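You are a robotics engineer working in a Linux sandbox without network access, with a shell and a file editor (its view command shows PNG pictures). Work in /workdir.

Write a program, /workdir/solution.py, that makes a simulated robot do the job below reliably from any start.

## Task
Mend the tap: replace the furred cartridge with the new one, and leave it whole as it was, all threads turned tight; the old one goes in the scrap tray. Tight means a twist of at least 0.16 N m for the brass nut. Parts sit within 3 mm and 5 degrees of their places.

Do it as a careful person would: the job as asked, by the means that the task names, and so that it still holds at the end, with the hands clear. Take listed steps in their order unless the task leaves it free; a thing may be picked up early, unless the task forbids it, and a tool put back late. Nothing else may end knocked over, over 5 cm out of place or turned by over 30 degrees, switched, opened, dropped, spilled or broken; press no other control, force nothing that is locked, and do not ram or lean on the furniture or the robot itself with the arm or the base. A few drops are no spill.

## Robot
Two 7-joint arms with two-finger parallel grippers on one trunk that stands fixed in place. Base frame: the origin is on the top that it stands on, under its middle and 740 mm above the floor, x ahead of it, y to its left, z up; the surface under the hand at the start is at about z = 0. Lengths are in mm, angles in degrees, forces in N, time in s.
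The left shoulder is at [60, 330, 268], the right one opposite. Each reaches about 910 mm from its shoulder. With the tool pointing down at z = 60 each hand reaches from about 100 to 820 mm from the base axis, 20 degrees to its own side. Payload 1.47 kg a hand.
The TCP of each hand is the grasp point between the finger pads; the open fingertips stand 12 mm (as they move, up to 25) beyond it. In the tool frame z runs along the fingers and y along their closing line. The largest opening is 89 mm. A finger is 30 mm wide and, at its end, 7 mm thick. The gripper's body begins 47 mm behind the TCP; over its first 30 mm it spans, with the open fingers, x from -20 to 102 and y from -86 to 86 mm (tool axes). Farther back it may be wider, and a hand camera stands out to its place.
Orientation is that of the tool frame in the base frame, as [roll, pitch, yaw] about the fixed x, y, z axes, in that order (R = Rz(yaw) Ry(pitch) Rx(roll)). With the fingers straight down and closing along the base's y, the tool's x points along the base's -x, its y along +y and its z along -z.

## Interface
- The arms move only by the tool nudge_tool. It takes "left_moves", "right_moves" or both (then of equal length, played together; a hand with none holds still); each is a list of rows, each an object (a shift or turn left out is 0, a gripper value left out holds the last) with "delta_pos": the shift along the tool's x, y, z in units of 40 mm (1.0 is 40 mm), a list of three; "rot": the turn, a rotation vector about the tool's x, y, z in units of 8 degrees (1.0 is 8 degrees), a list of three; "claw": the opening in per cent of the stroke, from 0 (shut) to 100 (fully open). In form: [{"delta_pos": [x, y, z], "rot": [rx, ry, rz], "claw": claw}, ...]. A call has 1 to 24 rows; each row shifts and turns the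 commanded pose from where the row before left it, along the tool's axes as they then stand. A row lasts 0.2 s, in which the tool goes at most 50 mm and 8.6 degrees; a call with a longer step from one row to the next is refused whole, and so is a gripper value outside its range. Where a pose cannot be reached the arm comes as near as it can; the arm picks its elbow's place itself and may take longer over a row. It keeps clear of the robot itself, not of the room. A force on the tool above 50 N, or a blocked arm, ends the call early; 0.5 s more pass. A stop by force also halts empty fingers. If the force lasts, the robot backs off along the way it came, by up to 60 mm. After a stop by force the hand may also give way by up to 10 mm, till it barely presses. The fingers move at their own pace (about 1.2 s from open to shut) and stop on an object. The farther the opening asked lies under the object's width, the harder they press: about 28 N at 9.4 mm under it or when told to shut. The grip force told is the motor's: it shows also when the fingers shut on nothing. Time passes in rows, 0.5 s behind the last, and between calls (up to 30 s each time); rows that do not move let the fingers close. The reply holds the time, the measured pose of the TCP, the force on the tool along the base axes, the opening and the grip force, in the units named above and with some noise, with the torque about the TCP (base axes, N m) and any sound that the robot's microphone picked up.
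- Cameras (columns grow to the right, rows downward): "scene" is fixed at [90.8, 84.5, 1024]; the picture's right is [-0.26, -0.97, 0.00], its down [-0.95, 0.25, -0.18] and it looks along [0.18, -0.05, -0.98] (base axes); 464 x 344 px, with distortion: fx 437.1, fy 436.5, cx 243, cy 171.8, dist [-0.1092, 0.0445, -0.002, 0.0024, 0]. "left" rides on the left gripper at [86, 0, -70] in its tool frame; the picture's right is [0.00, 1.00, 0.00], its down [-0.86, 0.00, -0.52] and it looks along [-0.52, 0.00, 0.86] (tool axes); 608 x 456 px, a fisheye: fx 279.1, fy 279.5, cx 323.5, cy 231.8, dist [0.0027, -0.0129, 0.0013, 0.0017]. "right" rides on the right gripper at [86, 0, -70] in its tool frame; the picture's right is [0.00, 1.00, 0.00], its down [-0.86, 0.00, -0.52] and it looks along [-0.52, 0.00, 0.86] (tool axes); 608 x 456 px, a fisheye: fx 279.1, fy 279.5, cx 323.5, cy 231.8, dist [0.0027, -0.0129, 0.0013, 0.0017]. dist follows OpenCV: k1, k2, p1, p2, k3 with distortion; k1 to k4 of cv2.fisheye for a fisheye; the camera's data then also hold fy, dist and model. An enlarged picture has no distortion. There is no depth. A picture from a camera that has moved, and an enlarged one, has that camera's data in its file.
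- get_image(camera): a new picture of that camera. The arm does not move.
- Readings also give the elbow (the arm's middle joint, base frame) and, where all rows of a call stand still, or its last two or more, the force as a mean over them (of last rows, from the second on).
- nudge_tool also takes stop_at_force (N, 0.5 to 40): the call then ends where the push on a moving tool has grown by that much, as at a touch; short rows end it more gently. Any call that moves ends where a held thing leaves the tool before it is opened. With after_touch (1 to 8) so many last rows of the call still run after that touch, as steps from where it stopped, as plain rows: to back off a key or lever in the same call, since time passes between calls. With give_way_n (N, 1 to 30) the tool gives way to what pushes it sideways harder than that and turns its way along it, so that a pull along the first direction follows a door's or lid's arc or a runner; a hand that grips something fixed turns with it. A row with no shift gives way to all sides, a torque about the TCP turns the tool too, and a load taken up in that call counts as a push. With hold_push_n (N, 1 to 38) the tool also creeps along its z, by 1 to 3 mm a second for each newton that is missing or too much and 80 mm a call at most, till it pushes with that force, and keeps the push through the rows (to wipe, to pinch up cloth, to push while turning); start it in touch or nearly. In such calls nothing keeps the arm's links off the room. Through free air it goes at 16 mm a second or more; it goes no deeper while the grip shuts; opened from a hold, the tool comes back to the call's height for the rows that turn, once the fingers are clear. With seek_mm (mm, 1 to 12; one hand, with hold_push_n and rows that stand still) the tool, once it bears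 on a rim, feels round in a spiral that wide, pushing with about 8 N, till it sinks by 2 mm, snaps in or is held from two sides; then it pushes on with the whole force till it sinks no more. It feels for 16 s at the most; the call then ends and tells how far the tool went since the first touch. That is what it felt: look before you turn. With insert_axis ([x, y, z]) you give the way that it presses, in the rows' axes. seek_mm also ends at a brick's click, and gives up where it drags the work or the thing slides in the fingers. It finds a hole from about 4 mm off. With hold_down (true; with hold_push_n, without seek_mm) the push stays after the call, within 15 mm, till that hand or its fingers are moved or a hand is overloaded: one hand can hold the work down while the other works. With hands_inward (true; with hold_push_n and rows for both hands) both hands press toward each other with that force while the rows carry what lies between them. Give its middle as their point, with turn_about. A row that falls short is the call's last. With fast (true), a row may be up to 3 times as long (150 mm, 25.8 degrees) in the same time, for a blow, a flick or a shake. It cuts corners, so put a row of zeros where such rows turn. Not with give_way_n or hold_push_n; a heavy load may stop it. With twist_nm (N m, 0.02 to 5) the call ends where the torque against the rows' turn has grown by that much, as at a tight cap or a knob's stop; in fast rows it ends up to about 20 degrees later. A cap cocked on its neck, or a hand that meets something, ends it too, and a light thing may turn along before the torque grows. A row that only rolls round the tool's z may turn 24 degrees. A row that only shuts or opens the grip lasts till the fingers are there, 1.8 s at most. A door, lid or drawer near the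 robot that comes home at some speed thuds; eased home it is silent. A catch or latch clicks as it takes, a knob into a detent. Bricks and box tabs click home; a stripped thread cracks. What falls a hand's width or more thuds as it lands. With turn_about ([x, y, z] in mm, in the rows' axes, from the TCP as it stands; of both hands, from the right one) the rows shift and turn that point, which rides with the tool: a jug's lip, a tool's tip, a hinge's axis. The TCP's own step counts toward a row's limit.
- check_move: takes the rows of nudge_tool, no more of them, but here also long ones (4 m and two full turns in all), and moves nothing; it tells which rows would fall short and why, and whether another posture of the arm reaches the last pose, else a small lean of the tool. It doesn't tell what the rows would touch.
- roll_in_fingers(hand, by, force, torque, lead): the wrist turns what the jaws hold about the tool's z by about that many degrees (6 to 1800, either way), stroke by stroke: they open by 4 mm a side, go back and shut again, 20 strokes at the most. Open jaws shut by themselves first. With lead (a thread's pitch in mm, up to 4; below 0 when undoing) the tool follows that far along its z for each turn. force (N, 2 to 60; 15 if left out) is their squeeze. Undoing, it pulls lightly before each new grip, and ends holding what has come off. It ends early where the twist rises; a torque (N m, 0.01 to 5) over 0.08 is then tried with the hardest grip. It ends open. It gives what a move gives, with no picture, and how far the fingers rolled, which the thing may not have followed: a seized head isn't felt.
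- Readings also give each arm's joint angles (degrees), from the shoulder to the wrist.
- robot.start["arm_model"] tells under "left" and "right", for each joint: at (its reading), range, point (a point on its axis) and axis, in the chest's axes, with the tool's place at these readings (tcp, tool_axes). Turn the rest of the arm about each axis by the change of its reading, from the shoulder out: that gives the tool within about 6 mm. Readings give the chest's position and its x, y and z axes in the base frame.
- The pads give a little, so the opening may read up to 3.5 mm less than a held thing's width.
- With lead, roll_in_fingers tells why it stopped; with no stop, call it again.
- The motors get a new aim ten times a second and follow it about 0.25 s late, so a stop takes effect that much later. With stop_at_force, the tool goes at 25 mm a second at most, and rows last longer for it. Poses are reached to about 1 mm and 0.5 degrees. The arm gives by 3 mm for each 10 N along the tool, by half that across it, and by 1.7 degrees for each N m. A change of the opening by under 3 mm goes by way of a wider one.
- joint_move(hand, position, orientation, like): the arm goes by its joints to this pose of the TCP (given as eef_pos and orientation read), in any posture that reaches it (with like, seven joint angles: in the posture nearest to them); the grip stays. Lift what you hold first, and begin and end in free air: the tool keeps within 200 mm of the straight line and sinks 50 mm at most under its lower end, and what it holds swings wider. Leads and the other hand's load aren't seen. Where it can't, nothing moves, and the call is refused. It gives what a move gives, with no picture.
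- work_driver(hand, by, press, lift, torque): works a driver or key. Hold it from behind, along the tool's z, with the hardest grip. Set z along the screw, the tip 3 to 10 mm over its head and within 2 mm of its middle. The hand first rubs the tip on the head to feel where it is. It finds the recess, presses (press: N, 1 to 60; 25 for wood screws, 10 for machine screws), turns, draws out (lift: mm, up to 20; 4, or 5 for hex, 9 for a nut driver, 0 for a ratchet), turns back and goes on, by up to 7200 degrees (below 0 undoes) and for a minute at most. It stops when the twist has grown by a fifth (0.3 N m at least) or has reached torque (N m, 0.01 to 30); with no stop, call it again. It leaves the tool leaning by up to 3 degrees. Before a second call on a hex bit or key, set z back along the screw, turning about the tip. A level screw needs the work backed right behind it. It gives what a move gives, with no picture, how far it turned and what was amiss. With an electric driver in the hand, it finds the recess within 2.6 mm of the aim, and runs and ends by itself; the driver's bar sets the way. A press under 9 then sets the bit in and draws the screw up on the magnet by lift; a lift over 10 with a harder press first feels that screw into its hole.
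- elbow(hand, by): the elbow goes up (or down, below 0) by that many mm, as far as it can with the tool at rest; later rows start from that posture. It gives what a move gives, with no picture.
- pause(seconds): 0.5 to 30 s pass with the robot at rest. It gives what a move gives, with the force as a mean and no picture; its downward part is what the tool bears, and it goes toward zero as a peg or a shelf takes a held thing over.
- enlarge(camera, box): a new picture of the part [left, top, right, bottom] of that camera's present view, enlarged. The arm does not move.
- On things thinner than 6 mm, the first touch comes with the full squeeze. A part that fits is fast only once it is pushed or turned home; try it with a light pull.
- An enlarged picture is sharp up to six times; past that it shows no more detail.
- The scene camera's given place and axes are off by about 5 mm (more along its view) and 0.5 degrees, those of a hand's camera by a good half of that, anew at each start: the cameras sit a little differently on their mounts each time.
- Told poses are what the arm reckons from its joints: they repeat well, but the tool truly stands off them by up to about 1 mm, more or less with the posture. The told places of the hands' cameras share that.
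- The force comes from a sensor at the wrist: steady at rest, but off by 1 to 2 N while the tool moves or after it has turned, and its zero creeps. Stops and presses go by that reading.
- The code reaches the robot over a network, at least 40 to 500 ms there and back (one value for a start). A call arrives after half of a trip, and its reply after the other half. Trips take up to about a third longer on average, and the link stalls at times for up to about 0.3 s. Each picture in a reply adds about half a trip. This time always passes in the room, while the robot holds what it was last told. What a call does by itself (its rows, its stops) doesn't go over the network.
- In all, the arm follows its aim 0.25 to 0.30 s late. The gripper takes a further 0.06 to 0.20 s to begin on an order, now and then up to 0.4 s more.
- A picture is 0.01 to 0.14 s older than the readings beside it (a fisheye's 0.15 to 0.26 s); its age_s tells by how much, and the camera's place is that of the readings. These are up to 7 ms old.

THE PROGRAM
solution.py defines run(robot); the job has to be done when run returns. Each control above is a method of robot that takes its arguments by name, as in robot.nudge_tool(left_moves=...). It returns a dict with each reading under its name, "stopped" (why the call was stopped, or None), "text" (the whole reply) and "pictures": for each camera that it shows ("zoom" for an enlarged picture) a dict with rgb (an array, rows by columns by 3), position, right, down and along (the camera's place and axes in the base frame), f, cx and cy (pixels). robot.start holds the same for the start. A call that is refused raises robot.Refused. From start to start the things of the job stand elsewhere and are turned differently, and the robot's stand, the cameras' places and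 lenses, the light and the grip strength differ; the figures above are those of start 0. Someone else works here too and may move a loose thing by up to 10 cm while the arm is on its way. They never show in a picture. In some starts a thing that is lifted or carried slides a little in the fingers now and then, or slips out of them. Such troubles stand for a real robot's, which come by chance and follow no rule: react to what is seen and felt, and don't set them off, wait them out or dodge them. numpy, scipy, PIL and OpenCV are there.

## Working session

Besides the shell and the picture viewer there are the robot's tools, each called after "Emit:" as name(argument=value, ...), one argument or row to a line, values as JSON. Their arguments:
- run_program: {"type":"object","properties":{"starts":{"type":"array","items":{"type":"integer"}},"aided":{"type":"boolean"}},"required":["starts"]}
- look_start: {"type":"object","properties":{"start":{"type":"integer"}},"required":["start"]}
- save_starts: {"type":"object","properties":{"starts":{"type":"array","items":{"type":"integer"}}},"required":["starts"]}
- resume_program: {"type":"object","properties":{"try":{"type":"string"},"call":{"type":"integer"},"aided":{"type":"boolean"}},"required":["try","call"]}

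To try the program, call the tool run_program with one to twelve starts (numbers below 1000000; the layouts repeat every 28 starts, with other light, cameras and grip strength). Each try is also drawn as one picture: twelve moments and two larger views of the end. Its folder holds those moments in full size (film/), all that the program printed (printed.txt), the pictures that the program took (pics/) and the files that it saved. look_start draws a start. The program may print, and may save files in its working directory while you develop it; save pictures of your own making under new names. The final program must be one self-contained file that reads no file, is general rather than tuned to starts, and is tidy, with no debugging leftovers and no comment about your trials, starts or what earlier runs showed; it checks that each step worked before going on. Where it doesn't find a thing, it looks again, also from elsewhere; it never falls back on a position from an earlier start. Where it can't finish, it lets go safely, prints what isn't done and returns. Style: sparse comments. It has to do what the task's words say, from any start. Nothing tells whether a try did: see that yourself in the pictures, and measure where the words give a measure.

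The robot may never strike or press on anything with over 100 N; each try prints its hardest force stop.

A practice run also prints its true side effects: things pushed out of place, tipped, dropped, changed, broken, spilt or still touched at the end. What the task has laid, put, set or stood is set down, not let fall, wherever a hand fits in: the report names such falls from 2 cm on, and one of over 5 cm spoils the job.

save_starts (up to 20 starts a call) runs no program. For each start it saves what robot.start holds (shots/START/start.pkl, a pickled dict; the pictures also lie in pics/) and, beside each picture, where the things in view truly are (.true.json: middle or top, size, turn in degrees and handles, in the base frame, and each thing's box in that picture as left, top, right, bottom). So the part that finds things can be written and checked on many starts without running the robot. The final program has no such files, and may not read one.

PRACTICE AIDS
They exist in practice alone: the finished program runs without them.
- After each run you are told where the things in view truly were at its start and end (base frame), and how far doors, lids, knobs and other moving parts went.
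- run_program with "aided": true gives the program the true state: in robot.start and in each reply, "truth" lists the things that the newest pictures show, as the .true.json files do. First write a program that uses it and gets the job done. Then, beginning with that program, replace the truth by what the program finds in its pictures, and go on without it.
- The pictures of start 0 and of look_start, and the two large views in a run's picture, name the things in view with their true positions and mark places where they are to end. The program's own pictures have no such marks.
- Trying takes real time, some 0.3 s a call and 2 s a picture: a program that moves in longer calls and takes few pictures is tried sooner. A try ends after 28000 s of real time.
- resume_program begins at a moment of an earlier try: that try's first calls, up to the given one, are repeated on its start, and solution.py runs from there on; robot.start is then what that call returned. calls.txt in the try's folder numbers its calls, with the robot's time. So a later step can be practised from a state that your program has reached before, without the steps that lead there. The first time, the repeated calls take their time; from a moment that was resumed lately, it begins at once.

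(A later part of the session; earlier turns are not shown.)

```bash
cd /workdir; ls runs; grep -h "MOVED\|LOST\|OFFSET\|SEAT\|FREE\|Error" runs/01[4-7]*/printed.txt
```

```text
002_start0
003_start0
004_start0
005_start0
006_start0
007_start0
008_start0
009_start0
010_start0
011_start0
012_start0
013_start0
014_start2
014_start5
014_start6
014_start8
TypeError: 'NoneType' object is not subscriptable
FREE after 5
OFFSET new cartridge [ 0.25 -0.58 48.7 ] 0 -21.0
SEAT new cartridge 15.699999999999989
OFFSET brass nut [-0.06 -0.51 37.7 ] 0 22.0
SEAT brass nut 5.760000000000019
OFFSET chrome shroud [-0.06 -0.41 42.9 ] 0 0.0
SEAT chrome shroud 36.19999999999999
OFFSET tap lever [-0.77 -0.52 25.5 ] 0 1.0
SEAT tap lever 0.0
OFFSET lever cap [-0.44 -0.74 27.6 ] 0 0.0
SEAT lever cap 1.1999999999999886
TypeError: 'NoneType' object is not subscriptable
FREE after 5
OFFSET new cartridge [ 0.39  0.41 47.2 ] 0 71.0
SEAT new cartridge -0.30000000000001137
OFFSET brass nut [ 0.69  0.42 36.6 ] 0 17.0
SEAT brass nut 4.460000000000008
OFFSET chrome shroud [-0.2   0.09 42.2 ] 0 0.0
SEAT chrome shroud -0.20000000000001705
OFFSET tap lever [ 0.03  0.58 26.5 ] 0 1.0
SEAT tap lever 0.6999999999999886
OFFSET lever cap [ 0.79  0.43 27.5 ] 0 0.0
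SEAT lever cap 0.799999999999983
```

```bash
cd /workdir; ls -la --time-style=full-iso runs/014*/log.pkl runs/014*/printed.txt runs/014*/calls.txt; grep -v PIC runs/014_start5/printed.txt | sed 's/stopped in row/STOP/; s/(right hand): the force on the tool changed by as much as was asked.*/F/' | cut -c1-175 | awk 'NR>=48 && NR<=175'
```

```text
-rw-r--r-- 1 agent agent      512 1970-01-01 00:00:00.000000000 +0000 runs/014_start2/calls.txt
-rw-r--r-- 1 agent agent  4066969 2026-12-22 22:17:39.277227029 +0000 runs/014_start2/log.pkl
-rw-r--r-- 1 agent agent     6081 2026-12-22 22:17:39.280399156 +0000 runs/014_start2/printed.txt
-rw-r--r-- 1 agent agent     4988 1970-01-01 00:00:00.000000000 +0000 runs/014_start5/calls.txt
-rw-r--r-- 1 agent agent 15958476 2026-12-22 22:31:20.204362289 +0000 runs/014_start5/log.pkl
-rw-r--r-- 1 agent agent    44882 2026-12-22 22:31:20.184362290 +0000 runs/014_start5/printed.txt
-rw-r--r-- 1 agent agent      800 1970-01-01 00:00:00.000000000 +0000 runs/014_start6/calls.txt
-rw-r--r-- 1 agent agent  4765708 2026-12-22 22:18:16.922523858 +0000 runs/014_start6/log.pkl
-rw-r--r-- 1 agent agent     8881 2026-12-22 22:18:16.924397465 +0000 runs/014_start6/printed.txt
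-rw-r--r-- 1 agent agent     5000 1970-01-01 00:00:00.000000000 +0000 runs/014_start8/calls.txt
-rw-r--r-- 1 agent agent 16924829 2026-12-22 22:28:53.968368856 +0000 runs/014_start8/log.pkl
-rw-r--r-- 1 agent agent    45515 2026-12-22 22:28:53.944368858 +0000 runs/014_start8/printed.txt
 123.5 r roll   [383.8 200.  163.8] e [-0.1   0.1   0.05] [-179.9, 0.2, -46.6] F [ 0.2 -0.5 -0.2] M [0.06 0.02 0.  ] w 62.0 J [66, 32, -10, 82, 6, 64, 101] 
 125.8 r grip   [383.7 200.1 163.9] e [-0.2   0.2   0.15] [179.9, 0.1, -46.4] F [ 0.4  0.  -0.1] M [0.   0.05 0.  ] w 47.2 J [66, 33, -10, 82, 6, 65, 101] 
 128.9 r roll   [384.5 199.6 165.1] e [ 0.6  -0.3   0.34] [179.9, 0.2, -166.2] F [ 2.  -1.9  0.1] M [ 0.03 -0.05 -0.02] w 47.2 J [36, 36, 30, 82, -19, 66, -124] 
 130.5 r grip   [383.2 200.6 164.9] e [-0.7   0.7   0.15] [179.9, 0.2, -166.2] F [-0.5 -0.4  0. ] M [ 0.06 -0.08  0.01] w 61.6 J [36, 36, 30, 82, -19, 66, -124] 
 131.7 r move   [384.8 199.7 164.7] e [ 0.8  -0.3  -0.06] [179.9, 0.2, -166.2] F [-0.5 -0.3  0.2] M [ 0.04 -0.08  0.01] w 61.6 J [36, 36, 30, 82, -19, 66, -124] 
 134.8 r roll   [385.8 198.9 165.2] e [ 1.4  -0.95  0.47] [-179.9, 0.0, -46.4] F [ 0.4 -0.5 -0.8] M [0.07 0.04 0.  ] w 61.6 J [66, 32, -10, 82, 6, 65, 101] 
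 137.1 r grip   [384.2 199.6 165.1] e [-0.2  -0.25  0.37] [180.0, 0.1, -46.4] F [ 0.3 -0.1  0.1] M [0.02 0.04 0.  ] w 47.6 J [66, 32, -10, 82, 6, 65, 101] 
 140.3 r roll   [383.7 199.5 166. ] e [-0.7  -0.35  0.27] [179.9, 0.1, -166.0] F [-2.5 -2.5  1.5] M [ 0.08 -0.07 -0.01] w 47.6 J [35, 36, 31, 82, -19, 67, -124] 
 141.8 r grip   [384.8 200.1 165.8] e [0.4  0.25 0.07] [179.9, 0.1, -166.3] F [-0.6  0.   0.5] M [ 0.01 -0.1   0.01] w 62.0 J [36, 36, 31, 81, -19, 67, -124] 
 143.0 r move   [383.8 199.5 165.7] e [-0.2  -0.5  -0.06] [179.9, 0.1, -166.3] F [-0.4  0.   0.4] M [-0.01 -0.07  0.01] w 62.0 J [35, 36, 31, 82, -19, 66, -124] 
 146.3 r roll   [384.1 199.3 165.9] e [ 0.2  -0.45  0.17] [180.0, 0.2, -46.4] F [ 0.2 -0.3 -0.1] M [0.03 0.03 0.01] w 62.0 J [66, 32, -10, 82, 6, 65, 101] 
 148.6 r grip   [384.2 199.6 165.9] e [ 0.3  -0.15  0.17] [-179.9, 0.2, -46.3] F [ 0.  -0.3  0.3] M [ 0.04 -0.01  0.01] w 47.2 J [66, 32, -10, 82, 6, 65, 101] 
 151.8 r roll   [384.1 199.7 166.9] e [ 0.2  -0.05  0.17] [-180.0, 0.3, -166.3] F [-0.1 -0.3  0.7] M [ 0.01 -0.1   0.04] w 47.2 J [36, 35, 30, 82, -19, 67, -124] 
 153.6 r grip   [384.  199.6 166.8] e [ 0.1  -0.15  0.07] [-180.0, 0.3, -166.4] F [-0.7  0.1  0.2] M [-0.01 -0.12  0.01] w 61.6 J [36, 35, 30, 82, -19, 67, -124] 
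 154.7 r move   [384.1 199.6 166.8] e [ 0.1  -0.4   0.05] [-180.0, 0.3, -166.4] F [-0.5 -0.4  0.4] M [ 0.05 -0.09  0.02] w 61.6 J [36, 35, 30, 82, -19, 67, -124] 
 157.9 r roll   [384.  199.2 167. ] e [-0.05 -0.6   0.22] [-180.0, 0.3, -46.5] F [ 0.2 -0.3  0.2] M [0.03 0.   0.01] w 61.6 J [65, 32, -10, 82, 6, 65, 101] 
 160.2 r grip   [384.  199.7 167.2] e [-0.05 -0.1   0.42] [180.0, 0.3, -46.2] F [0.5 0.4 0.2] M [-0.03  0.04  0.01] w 47.2 J [65, 32, -9, 82, 6, 65, 101] 
 163.4 r roll   [384.5 199.6 168.6] e [ 0.45 -0.2   0.82] [180.0, 0.0, -166.2] F [-0.9 -1.5  0.8] M [ 0.02 -0.13 -0.02] w 47.2 J [35, 36, 31, 81, -19, 67, -124] 
 165.2 r move   [384.5 199.6 168.6] e [ 0.45 -0.2  -3.18] [-180.0, 0.0, -166.3] F [ 0.2 -0.2 -1. ] M [-0.03  0.03  0.03] w 47.2 J [36, 36, 31, 81, -19, 67, -124] STOP 4 F
 166.3 r move   [384.3 199.6 168.6] e [ 0.25 -0.2   0.82] [-180.0, 0.5, -166.3] F [ 1.7 -1.7  1.9] M [0. 0. 0.] w 47.2 J [36, 35, 31, 82, -19, 67, -123] 
 167.9 r grip   [383.4 199.9 167.9] e [-0.65  0.1   0.12] [-180.0, 0.5, -166.3] F [ 0.1  0.  -0.1] M [-0.01  0.01  0.  ] w 61.6 J [36, 35, 31, 82, -19, 66, -123] 
 169.1 r move   [384.2 200.4 167.8] e [0.2  0.4  0.05] [-180.0, 0.5, -166.3] F [ 0.  -0.1 -0.3] M [0.02 0.   0.  ] w 61.6 J [36, 35, 31, 82, -19, 67, -123] 
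 172.3 r roll   [383.7 200.2 167.6] e [-0.4   0.   -0.18] [-179.8, -0.2, -46.6] F [ 0.7 -0.3 -0.4] M [0.05 0.11 0.  ] w 61.6 J [64, 32, -8, 82, 4, 65, 102] 
 174.6 r grip   [383.7 200.1 167.4] e [-0.4  -0.1  -0.38] [-179.8, -0.3, -46.3] F [ 0.8 -0.2 -0.2] M [ 0.03  0.13 -0.01] w 47.6 J [64, 32, -7, 82, 4, 65, 102] 
 177.8 r roll   [383.7 199.6 168.4] e [-0.4  -0.6  -0.38] [-180.0, 0.4, -166.0] F [ 0.8  0.2 -1.4] M [-0.01  0.03  0.  ] w 47.6 J [34, 36, 32, 82, -20, 67, -123] 
 179.6 r move   [383.6 200.2 172.5] e [-0.5   0.   -0.28] [-180.0, 0.5, -166.2] F [ 0.   0.1 -1.4] M [-0.02 -0.01  0.  ] w 47.6 J [34, 36, 32, 81, -20, 67, -123] 
FREE after 5
 181.4 r move   [383.4 200.  185. ] e [-0.7  -0.2   0.22] [-180.0, 0.5, -166.2] F [ 0.2  0.1 -1.3] M [-0.02  0.03 -0.01] w 47.6 J [34, 35, 33, 80, -20, 69, -123] 
 183.4 r roll   [383.7 200.7 185. ] e [-0.17  0.57  0.15] [179.7, 0.0, 105.3] F [ 0.5  0.2 -1.4] M [-0.01  0.07 -0.01] w 47.6 J [46, 32, 16, 80, -9, 68, -41] 
 185.1 r move   [384.1 200.2 184. ] e [ 0.23  0.07 -0.85] [-179.7, 0.1, 94.8] F [ 0.7  0.3 -1.5] M [-0.04  0.1  -0.01] w 47.6 J [47, 32, 14, 80, -8, 68, -31] 
 187.3 r move   [383.8 200.1 215.1] e [-0.12 -0.05  0.46] [-179.8, 0.1, 94.8] F [ 0.8  0.2 -1.6] M [-0.03  0.11 -0.02] w 47.6 J [47, 31, 14, 76, -8, 72, -31] 
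 189.1 r move   [383.6 200.1 251.1] e [-0.32 -0.05 -0.14] [-179.8, 0.1, 94.9] F [ 0.5  0.1 -1.8] M [-0.01  0.07 -0.01] w 47.6 J [48, 31, 15, 71, -7, 78, -32] 
 192.9 r move   [ 380.1 -240.4  251.2] e [ 0.1  -0.4  -0.01] [-179.9, 0.0, 94.9] F [ 0.4  0.3 -1.5] M [-0.04  0.05 -0.01] w 47.6 J [22, -27, -5, 139, -2, 68, -76] 
 195.3 r move   [ 380.4 -240.6   86. ] e [ 0.4  -0.6  -0.24] [-179.9, 0.0, 94.9] F [ 0.8  0.3 -1.3] M [-0.04  0.1  -0.01] w 47.6 J [22, -11, -7, 155, -2, 35, -77] 
 198.0 r move   [ 380.1 -239.7   45.3] e [0.1  0.3  0.06] [-179.9, 0.0, 94.9] F [ 0.7  0.4 -1.2] M [-0.06  0.1  -0.01] w 47.6 J [22, -3, -7, 156, 0, 26, -78] 
 200.8 r move   [ 380.3 -239.6   36.3] e [0.3  0.4  8.06] [-179.9, -0.1, 94.9] F [-0.5 -0.3  0.2] M [ 0.05 -0.04  0.  ] w 47.6 J [22, -1, -7, 157, 0, 24, -79] STOP 9 F
 202.4 r grip   [ 380.3 -239.6   36.2] e [ 0.   0.  -0.1] [-179.9, -0.1, 94.9] F [-0.6 -0.3  0.2] M [ 0.05 -0.09  0.  ] w 66.0 J [22, -1, -7, 157, 0, 24, -79] 
 205.1 r move   [ 379.2 -239.1  269.8] e [-1.1  0.5 -0.2] [-179.9, -0.1, 94.9] F [-0.1 -0.2 -0.4] M [ 0.04 -0.01  0.  ] w 66.0 J [22, -28, -5, 136, -2, 71, -76] 
 208.9 r move   [381.5 199.6 269.5] e [-2.5 -0.4 -0.4] [179.8, 0.0, 95.3] F [ 0.1 -0.4  0. ] M [0.07 0.   0.  ] w 55.2 J [46, 31, 19, 68, -10, 81, -31] 
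 210.1 r move   [382.6 200.  260.7] e [-1.4  0.  -0.3] [179.8, 0.0, 95.3] F [ 0.  -0.3  0.4] M [ 0.05 -0.01  0.  ] w 55.2 J [45, 31, 19, 70, -10, 79, -31] 
 213.2 r move   [383.  199.9 164.2] e [-1.  -0.1 -0.7] [179.8, 0.0, 95.3] F [-0.2 -0.3  0.3] M [ 0.05 -0.03  0.  ] w 55.2 J [44, 33, 18, 82, -11, 65, -30] 
 215.0 r grip   [383.2 199.9 164.6] e [-0.55 -0.07 -0.12] [179.8, 0.0, 95.0] F [ 0.  -0.6  0.3] M [0.05 0.02 0.  ] w 34.8 J [44, 33, 18, 82, -11, 65, -29] 
 217.2 r move   [383.2 200.  195.2] e [-0.55  0.03  0.47] [179.7, -0.1, 95.0] F [ 0.  -0.2 -0.7] M [0.04 0.   0.  ] w 34.8 J [44, 32, 19, 79, -10, 69, -30] 
 219.3 r move   [382.8 199.9 262.9] e [-0.95 -0.07  0.  ] [179.8, 0.0, 95.0] F [ 0.  0. -1.] M [ 0.    0.   -0.01] w 34.8 J [45, 31, 19, 69, -10, 80, -30] 
 221.7 r move   [411.   29.8 262.3] e [ 0.  -0.2 -0.6] [180.0, 0.2, 94.9] F [ 0.  -0.1 -0.9] M [0.02 0.01 0.  ] w 34.8 J [29, 5, 16, 105, -1, 70, -47] 
 223.5 r move   [410.9  30.1 262.4] e [-0.1   0.1  -0.35] [180.0, 0.2, 95.0] F [-0.1 -0.3 -0.8] M [ 0.05 -0.01  0.  ] w 34.8 J [29, 5, 16, 105, -1, 70, -47] 
 225.8 r move   [410.3  30.7 109.8] e [-0.7  0.7 -0.1] [180.0, 0.2, 95.0] F [-0.1 -0.5 -0.7] M [ 0.07 -0.02 -0.01] w 34.8 J [30, 15, 16, 118, -6, 46, -44] 
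 228.5 r move   [410.6  29.5  68.8] e [-0.4 -0.5 -0.1] [180.0, 0.2, 95.0] F [-0.2 -0.2 -0.3] M [ 0.04 -0.03  0.  ] w 34.8 J [32, 19, 13, 120, -7, 40, -44] 
 231.2 r move   [411.   29.9  59.7] e [ 0.  -0.1  7.8] [180.0, 0.1, 95.0] F [-0.2  0.   0.2] M [ 0.04 -0.06  0.  ] w 34.8 J [32, 21, 13, 120, -7, 39, -43] STOP 9 F
 232.8 r grip   [411.   29.9  59.6] e [ 0.   0.  -0.1] [180.0, 0.2, 95.0] F [-0.3 -0.1 -0.4] M [ 0.02 -0.05  0.  ] w 52.8 J [32, 21, 13, 120, -7, 39, -43] 
 235.3 r move   [411.1  29.2 269.9] e [ 0.1 -0.7 -0.1] [-179.9, 0.0, 95.0] F [-0.2  0.1 -0.5] M [-0.01 -0.03  0.  ] w 52.8 J [30, 5, 15, 104, -1, 71, -48] 
 237.7 r move   [229.4   8.  270. ] e [-0.6   0.    0.05] [-180.0, -0.1, 95.1] F [-0.3  0.  -0.5] M [ 0.   -0.05  0.01] w 54.9 J [37, -20, 22, 129, 8, 70, -39] 
 239.8 r move   [229.9   7.8 151.7] e [-0.1 -0.2 -0.3] [-180.0, 0.0, 95.1] F [-0.1 -0.2  0.1] M [ 0.03 -0.03  0.01] w 54.9 J [37, -12, 25, 142, 7, 49, -37] 
 243.1 r move   [229.7   8.2  56.3] e [-0.3  0.2  0.4] [-180.0, -0.1, 95.1] F [-0.1 -0.1 -0.1] M [ 0.02 -0.02  0.  ] w 54.9 J [36, 2, 27, 147, -1, 30, -30] 
 244.8 r grip   [229.7   8.1  56.5] e [-0.23  0.05  0.5 ] [-180.0, -0.1, 95.1] F [-0.4 -0.1 -0.1] M [-0.01 -0.01  0.  ] w 34.8 J [36, 2, 27, 147, -1, 30, -30] 
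 246.9 r move   [229.4   7.9  85.9] e [-0.53 -0.15 -0.1 ] [-180.0, -0.1, 95.1] F [-0.4 -0.2 -0.9] M [ 0.03 -0.06  0.  ] w 34.8 J [36, -3, 27, 146, 2, 36, -33] 
 250.0 r move   [230.1   7.5 263.4] e [ 0.17 -0.55  0.5 ] [-180.0, -0.1, 95.1] F [-0.2  0.2 -1.3] M [-0.03 -0.03  0.  ] w 34.8 J [37, -20, 22, 130, 8, 69, -39] 
 252.8 r move   [386.6 174.8 262.7] e [ 0.42 -0.3  -0.2 ] [-180.0, -0.1, 95.1] F [-0.3  0.1 -1. ] M [-0.02 -0.05  0.  ] w 34.8 J [39, 27, 23, 77, -10, 77, -31] 
OFFSET new cartridge [ 0.25 -0.58 48.7 ] 0 -21.0
 256.1 r move   [384.5 199.8 263. ] e [-0.1   0.    0.15] [-180.0, -0.1, 95.1] F [ 0.1 -0.1 -0.6] M [0.01 0.   0.  ] w 34.8 J [42, 32, 23, 69, -12, 80, -30] 
 259.1 r move   [384.8 199.5 187.9] e [ 0.2 -0.3  0. ] [-180.0, -0.1, 95.1] F [-0.2 -0.1 -0.9] M [ 0.01 -0.04  0.01] w 34.8 J [41, 33, 23, 80, -13, 69, -29] 
 261.2 r move   [384.6 200.1 180.6] e [ 0.   0.3 20.7] [-180.0, -0.1, 95.1] F [-0.5 -0.3 -0.2] M [ 0.01 -0.03 -0.01] w 34.8 J [41, 33, 23, 80, -13, 68, -28] STOP 6 F
SEAT new cartridge 15.699999999999989
 262.7 r grip   [384.6 200.1 180.6] e [0. 0. 0.] [-180.0, -0.1, 95.1] F [-0.4 -0.3 -0.4] M [ 0.04 -0.05 -0.01] w 50.8 J [41, 33, 23, 80, -13, 68, -28] 
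 264.7 r move   [384.8 200.  270.3] e [ 0.2 -0.1  0.3] [-179.9, 0.2, 94.6] F [ 0.  -0.2 -0.1] M [ 0.02  0.   -0.01] w 50.8 J [43, 32, 23, 67, -12, 82, -29] 
 268.4 r move   [ 380.2 -241.   270.4] e [ 0.2  -1.    0.25] [179.9, 0.0, 95.2] F [-0.2  0.2  0. ] M [-0.02 -0.03 -0.02] w 67.6 J [15, -28, 0, 136, 0, 71, -79] 
 270.9 r move   [ 380.2 -240.6   95.6] e [ 0.2  -0.6  -0.64] [180.0, 0.0, 95.2] F [-0.1 -0.2  0. ] M [ 0.02 -0.01 -0.01] w 67.6 J [15, -13, 0, 155, 0, 37, -79] 
 273.8 r move   [ 379.6 -239.5   37.2] e [-0.4  -0.5   0.46] [180.0, 0.0, 95.2] F [0.  0.  0.2] M [ 0.01  0.   -0.01] w 67.6 J [15, -2, 0, 157, 0, 24, -79] 
 276.1 r grip   [ 379.8 -239.4   37.5] e [-0.1  -0.28  0.65] [179.9, 0.0, 94.9] F [-0.2  0.2  0.3] M [-0.02 -0.04  0.  ] w 47.6 J [15, -2, 0, 157, 0, 24, -79] 
 278.3 r move   [ 379.9 -239.2   67. ] e [ 0.   -0.07  0.15] [179.9, 0.0, 94.9] F [-0.2 -0.3 -1.4] M [ 0.04 -0.02 -0.01] w 47.6 J [15, -7, 0, 156, 0, 31, -79] 
 281.3 r move   [ 379.7 -238.4  251.1] e [-0.2   0.72 -0.14] [179.9, 0.0, 94.9] F [-0.2  0.  -1.1] M [ 0.   -0.02 -0.02] w 47.6 J [15, -27, 0, 139, 0, 68, -78] 
 284.9 r move   [386.5 175.1 251.2] e [ 0.32  0.   -0.04] [179.9, 0.0, 94.9] F [-0.1 -0.5 -1.3] M [ 0.07 -0.01 -0.01] w 47.6 J [39, 27, 24, 78, -11, 76, -31] 
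OFFSET brass nut [-0.06 -0.51 37.7 ] 0 22.0
 288.2 r move   [385.3 199.7 250.7] e [ 0.8  -0.4  -0.53] [179.9, 0.0, 94.9] F [ 0.2 -0.5 -1.3] M [ 0.07  0.03 -0.01] w 47.6 J [42, 32, 23, 71, -12, 78, -29] 
 290.0 r move   [385.2 199.7 242.5] e [ 0.7  -0.4   0.26] [179.9, 0.0, 94.9] F [-0.3 -0.3 -1.1] M [ 0.05 -0.05 -0.01] w 47.6 J [42, 32, 23, 72, -12, 77, -29] 
 295.8 r move   [384.4 200.2 182.3] e [-0.1   0.1  23.66] [179.9, 0.0, 94.9] F [-0.1  0.2 -1.4] M [-0.03 -0.02  0.  ] w 47.6 J [41, 33, 23, 80, -13, 68, -28] 
 298.1 r move   [383.9 200.  169.4] e [-0.6  -0.1  10.76] [-180.0, 0.0, 94.9] F [0.5 0.2 0.2] M [-0.07  0.12  0.02] w 47.6 J [41, 34, 23, 81, -14, 66, -28] STOP 7 F
SEAT brass nut 5.760000000000019
 299.6 r grip   [384.8 199.9 169.2] e [ 0.9 -0.1 -0.2] [-180.0, 0.0, 94.9] F [0.4 0.2 0. ] M [-0.04  0.06  0.  ] w 64.0 J [41, 34, 23, 81, -14, 66, -28] 
 300.8 r move   [384.  199.8 169. ] e [ 0.   -0.2   0.26] [-180.0, 0.0, 94.9] F [ 0.5  0.1 -0.1] M [-0.02  0.08 -0.01] w 64.0 J [41, 34, 23, 81, -14, 66, -28] 
 302.9 r roll   [384.4 200.1 168.9] e [0.4  0.2  0.03] [180.0, 0.1, -163.3] F [-0.3  0.4  0.6] M [-0.06 -0.03  0.  ] w 64.0 J [29, 39, 40, 81, -26, 69, -123] 
 305.2 r grip   [384.4 199.6 168.9] e [ 0.4  -0.3   0.03] [-179.9, 0.1, -163.6] F [-0.1  0.   0.4] M [-0.02 -0.02  0.  ] w 46.8 J [29, 39, 40, 81, -26, 69, -123] 
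 306.5 r move   [384.4 199.6 168.9] e [ 0.4  -0.3   1.23] [-179.9, 0.1, -163.6] F [-0.4 -0.8  2.4] M [ 0.   -0.01 -0.01] w 46.8 J [29, 39, 40, 81, -26, 69, -123] 
 315.5 r roll   [383.8 199.9 168. ] e [-0.2   0.    1.33] [-179.8, 0.1, -43.3] F [ 0.8  0.2 -0.5] M [-0.01  0.12 -0.01] w 46.8 J [58, 32, 0, 82, 0, 65, 101] 
 317.0 r grip   [383.8 199.9 167.9] e [-0.2   0.    1.23] [-179.8, 0.1, -43.3] F [ 0.7  0.  -0.9] M [ 0.    0.1  -0.01] w 62.4 J [58, 32, 0, 82, 0, 65, 101] 
 318.2 r move   [383.8 199.9 167.9] e [-0.2  -0.1   0.16] [-179.8, 0.1, -43.3] F [ 0.6  0.2 -0.7] M [-0.02  0.07 -0.01] w 62.4 J [58, 32, 0, 82, 0, 65, 101] 
 321.3 r roll   [384.6 200.5 167.8] e [ 0.7   0.55 -0.02] [-180.0, 0.0, -163.1] F [ 0.3  0.  -0.1] M [0.   0.04 0.  ] w 62.4 J [29, 39, 41, 80, -26, 69, -123] 
 323.6 r grip   [384.4 199.8 167.6] e [ 0.5  -0.15 -0.22] [-179.9, -0.1, -163.2] F [ 0.1 -0.1  0.4] M [-0.02  0.    0.01] w 47.2 J [29, 39, 41, 80, -26, 69, -123] 
 330.6 r roll   [383.6 200.  166.4] e [-0.3   0.05 -0.42] [-179.9, 0.0, -43.2] F [ 1.3  1.  -2.4] M [ 0.01  0.11 -0.04] w 47.2 J [58, 32, 0, 82, 0, 64, 101] 
 332.9 r grip   [383.9 199.8 167.1] e [ 0.   -0.15  0.28] [-179.9, 0.0, -43.2] F [ 0.7  0.1 -0.6] M [-0.02  0.09 -0.01] w 62.0 J [58, 32, 0, 82, 0, 65, 101] 
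 334.1 r move   [383.9 199.8 167.2] e [-0.1  -0.2   0.46] [-179.9, 0.0, -43.2] F [ 0.6  0.2 -0.6] M [-0.02  0.09 -0.01] w 62.0 J [58, 32, 0, 82, 0, 65, 101] 
 337.4 r roll   [384.1 200.4 166.6] e [ 0.15  0.5  -0.37] [180.0, -0.1, -163.2] F [0.2 0.  0.2] M [0.   0.02 0.  ] w 62.0 J [29, 39, 41, 80, -26, 69, -123] 
 339.8 r grip   [384.5 200.  167.3] e [0.55 0.1  0.33] [-179.9, -0.2, -163.4] F [ 0.  -0.4  0.2] M [ 0.01 -0.02 -0.01] w 47.6 J [29, 39, 41, 80, -26, 69, -123] 
 347.5 r roll   [384.1 199.7 166.3] e [ 0.15 -0.2   0.33] [-179.9, 0.1, -43.3] F [ 1.5  0.8 -2.5] M [ 0.    0.1  -0.04] w 47.6 J [58, 32, 0, 82, 0, 64, 102] 
 349.8 r grip   [384.1 199.9 166.9] e [0.15 0.   0.93] [-179.9, 0.0, -43.2] F [ 0.7  0.4 -0.3] M [-0.06  0.1  -0.01] w 62.0 J [58, 32, 0, 82, 0, 65, 101] 
 351.0 r move   [384.3 199.9 165.8] e [ 0.3  -0.1   0.06] [-179.9, 0.0, -43.2] F [ 0.8  0.5 -0.2] M [-0.07  0.12 -0.01] w 62.0 J [58, 32, 0, 82, 0, 64, 101] 
 354.1 r roll   [384.3 200.7 166. ] e [0.15 0.75 0.23] [180.0, 0.0, -163.0] F [0.2 0.4 0. ] M [-0.04  0.03  0.  ] w 62.0 J [28, 39, 42, 81, -27, 69, -123] 
 356.2 r grip   [384.3 199.9 165.8] e [ 0.15 -0.05  0.03] [-179.9, -0.1, -163.2] F [-0.1  0.   0.3] M [-0.04 -0.01 -0.01] w 46.8 J [29, 39, 42, 81, -27, 69, -122] 
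 365.2 r roll   [384.  200.  164.8] e [-0.15  0.05  0.03] [-179.9, 0.1, -43.2] F [ 1.3  0.6 -2.4] M [ 0.04  0.08 -0.05] w 46.8 J [58, 32, 0, 82, 0, 64, 101] 
 367.5 r grip   [384.1 200.2 165.8] e [-0.05  0.25  1.03] [179.8, 0.0, -43.2] F [ 0.9 -0.6 -0.1] M [ 0.09  0.12 -0.01] w 62.4 J [58, 32, 0, 82, 0, 65, 102] 
 368.7 r move   [384.1 200.3 164.7] e [ 0.1   0.3  -0.04] [179.8, 0.0, -43.2] F [ 0.8 -0.1 -0.3] M [ 0.01  0.11 -0.02] w 62.4 J [58, 32, 0, 82, 0, 65, 102] 
 371.8 r roll   [384.6 200.6 164.9] e [0.55 0.45 0.18] [-180.0, 0.1, -162.8] F [ 0.  -0.1  0.2] M [ 0.02 -0.01  0.  ] w 62.4 J [28, 39, 42, 81, -27, 69, -123] 
 374.1 r grip   [384.4 200.2 164.7] e [ 0.35  0.05 -0.02] [-179.9, 0.1, -163.1] F [ 0.1 -0.3  0.2] M [ 0.03  0.01 -0.01] w 47.6 J [28, 39, 42, 81, -27, 69, -122] 
 378.5 r roll   [384.2 199.4 164.3] e [ 0.15 -0.75  0.58] [-179.9, 0.1, 97.0] F [ 1.  -0.3 -0.5] M [ 0.02  0.12 -0.1 ] w 47.6 J [40, 35, 24, 82, -15, 66, -29] STOP 11 (right h
 379.9 r roll   [384.2 199.4 164.3] e [0. 0. 0.] [-179.9, 0.1, 94.5] F [ 0.6  0.  -0.6] M [0.01 0.1  0.13] w 47.6 J [40, 34, 24, 82, -14, 66, -27] 
 381.2 r roll   [384.1 199.4 164.3] e [-0.1  0.   0. ] [-179.9, 0.1, 91.5] F [ 0.4  0.  -0.6] M [-0.02  0.07  0.15] w 47.6 J [41, 34, 23, 82, -14, 66, -24] 
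 382.6 r roll   [384.1 199.4 164.2] e [-0.1  0.  -0.1] [-179.9, 0.1, 88.4] F [ 0.8 -0.2 -0.5] M [-0.02  0.06  0.18] w 47.6 J [41, 34, 23, 82, -14, 66, -21] 
 384.0 r roll   [384.1 199.4 164.2] e [-0.1  0.  -0.1] [-179.8, 0.1, 85.6] F [ 1.1  0.  -0.5] M [-0.02  0.11  0.21] w 47.6 J [41, 34, 22, 82, -13, 66, -19] 
 385.3 r roll   [384.1 199.4 164.2] e [-0.1  0.  -0.1] [-179.8, 0.1, 82.7] F [ 0.6  0.  -0.3] M [0.01 0.1  0.25] w 47.6 J [42, 34, 22, 82, -13, 66, -16] 
 386.7 r roll   [384.  199.4 164.2] e [-0.2  0.  -0.1] [-179.8, 0.0, 79.7] F [ 0.7  0.2 -0.5] M [-0.03  0.08  0.29] w 47.6 J [42, 34, 21, 82, -13, 66, -13] 
 388.1 r roll   [384.  199.4 164.2] e [-0.2  0.  -0.1] [-179.8, 0.0, 76.7] F [ 0.9  0.2 -0.4] M [-0.05  0.1   0.28] w 47.6 J [42, 34, 21, 82, -12, 65, -10] 
 389.5 r roll   [384.  199.5 164.1] e [-0.2  0.1 -0.2] [-179.9, 0.0, 73.9] F [ 1.3  0.2 -0.6] M [0.03 0.08 0.53] w 47.6 J [43, 34, 20, 82, -12, 65, -8] 
 391.0 r grip   [384.  199.5 164.1] e [-0.2  0.1 -0.2] [-179.9, 0.0, 72.8] F [ 0.8  0.2 -0.4] M [-0.03  0.11  0.  ] w 62.0 J [43, 34, 20, 82, -12, 65, -7] 
 393.2 r move   [384.4 199.6 270.7] e [0.4 0.1 0.7] [-179.9, 0.0, 72.9] F [ 0.7  0.4 -0.7] M [-0.06  0.11 -0.01] w 62.0 J [44, 32, 21, 67, -11, 82, -8] 
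 394.5 r roll   [384.4 199.7 270.3] e [ 0.2   0.15 -0.05] [-179.9, -0.1, 99.6] F [ 0.8 -0.2 -0.2] M [0.03 0.1  0.  ] w 62.0 J [41, 32, 25, 67, -13, 82, -34] 
 397.9 r move   [ 341.5 -170.4  270.8] e [ 1.5  -0.4   0.45] [179.9, 0.1, 95.5] F [ 0.6  0.1 -0.1] M [-0.02  0.08  0.  ] w 74.0 J [19, -30, 8, 137, 4, 72, -70] 
 400.2 r move   [ 341.6 -170.2  106.6] e [ 1.6 -0.2  0.6] [-179.8, 0.2, 95.0] F [ 0.4  0.  -0.3] M [0.   0.06 0.  ] w 74.0 J [19, -16, 10, 156, 4, 40, -68] 
 403.1 r move   [ 340.9 -170.3   43.2] e [ 0.9 -0.3  0.8] [-179.8, 0.2, 95.0] F [ 0.5  0.2 -0.5] M [-0.04  0.07  0.  ] w 74.0 J [18, -4, 11, 158, 2, 26, -66] 
 405.4 r grip   [ 341.  -170.3   43.5] e [ 0.77 -0.23  0.9 ] [-179.9, 0.2, 95.0] F [ 0.7 -0.1 -0.2] M [0.01 0.1  0.  ] w 54.0 J [18, -4, 11, 158, 2, 26, -66] 
 407.5 r move   [ 340.6 -170.2   72.7] e [ 0.38 -0.12  0.1 ] [-179.8, 0.2, 95.0] F [ 0.4  0.2 -0.9] M [-0.03  0.05 -0.01] w 54.0 J [19, -10, 11, 157, 3, 33, -68] 
 410.4 r move   [ 341.1 -170.2  258.3] e [ 0.88 -0.12  0.9 ] [-179.8, 0.2, 95.0] F [ 0.6 -0.1 -0.6] M [0.02 0.09 0.  ] w 54.0 J [20, -30, 8, 139, 4, 70, -69] 
 413.8 r move   [386.4 175.1 257.9] e [0.22 0.   0.5 ] [179.7, 0.1, 95.0] F [ 1.  -0.5 -0.7] M [0.07 0.14 0.  ] w 54.0 J [38, 27, 26, 77, -12, 77, -30] 
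OFFSET chrome shroud [-0.06 -0.41 42.9 ] 0 0.0
 417.0 r move   [384.5 200.4 257.4] e [ 0.1   0.3  -0.12] [179.8, 0.1, 95.0] F [ 0.3  0.2 -0.6] M [-0.03  0.04  0.  ] w 54.0 J [41, 32, 25, 70, -14, 80, -29] 
 418.8 r move   [384.  200.3 248.7] e [-0.4  0.2  0.3] [179.8, 0.1, 95.0] F [ 0.6  0.1 -0.8] M [-0.01  0.09  0.  ] w 54.0 J [41, 32, 25, 71, -14, 78, -28] 
 424.3 r move   [384.1 200.3 201.6] e [-0.3  0.2 41.2] [179.8, 0.1, 95.0] F [-0.1 -0.3  0.2] M [-0.03  0.    0.  ] w 54.0 J [40, 33, 25, 78, -14, 71, -28] STOP 22 F
SEAT chrome shroud 36.19999999999999
 425.8 r grip   [384.1 200.3 201.6] e [0. 0. 0.] [179.8, 0.1, 95.0] F [ 0.1  0.3 -0.2] M [-0.05  0.02 -0.01] w 69.9 J [40, 33, 25, 78, -14, 71, -28] 
```

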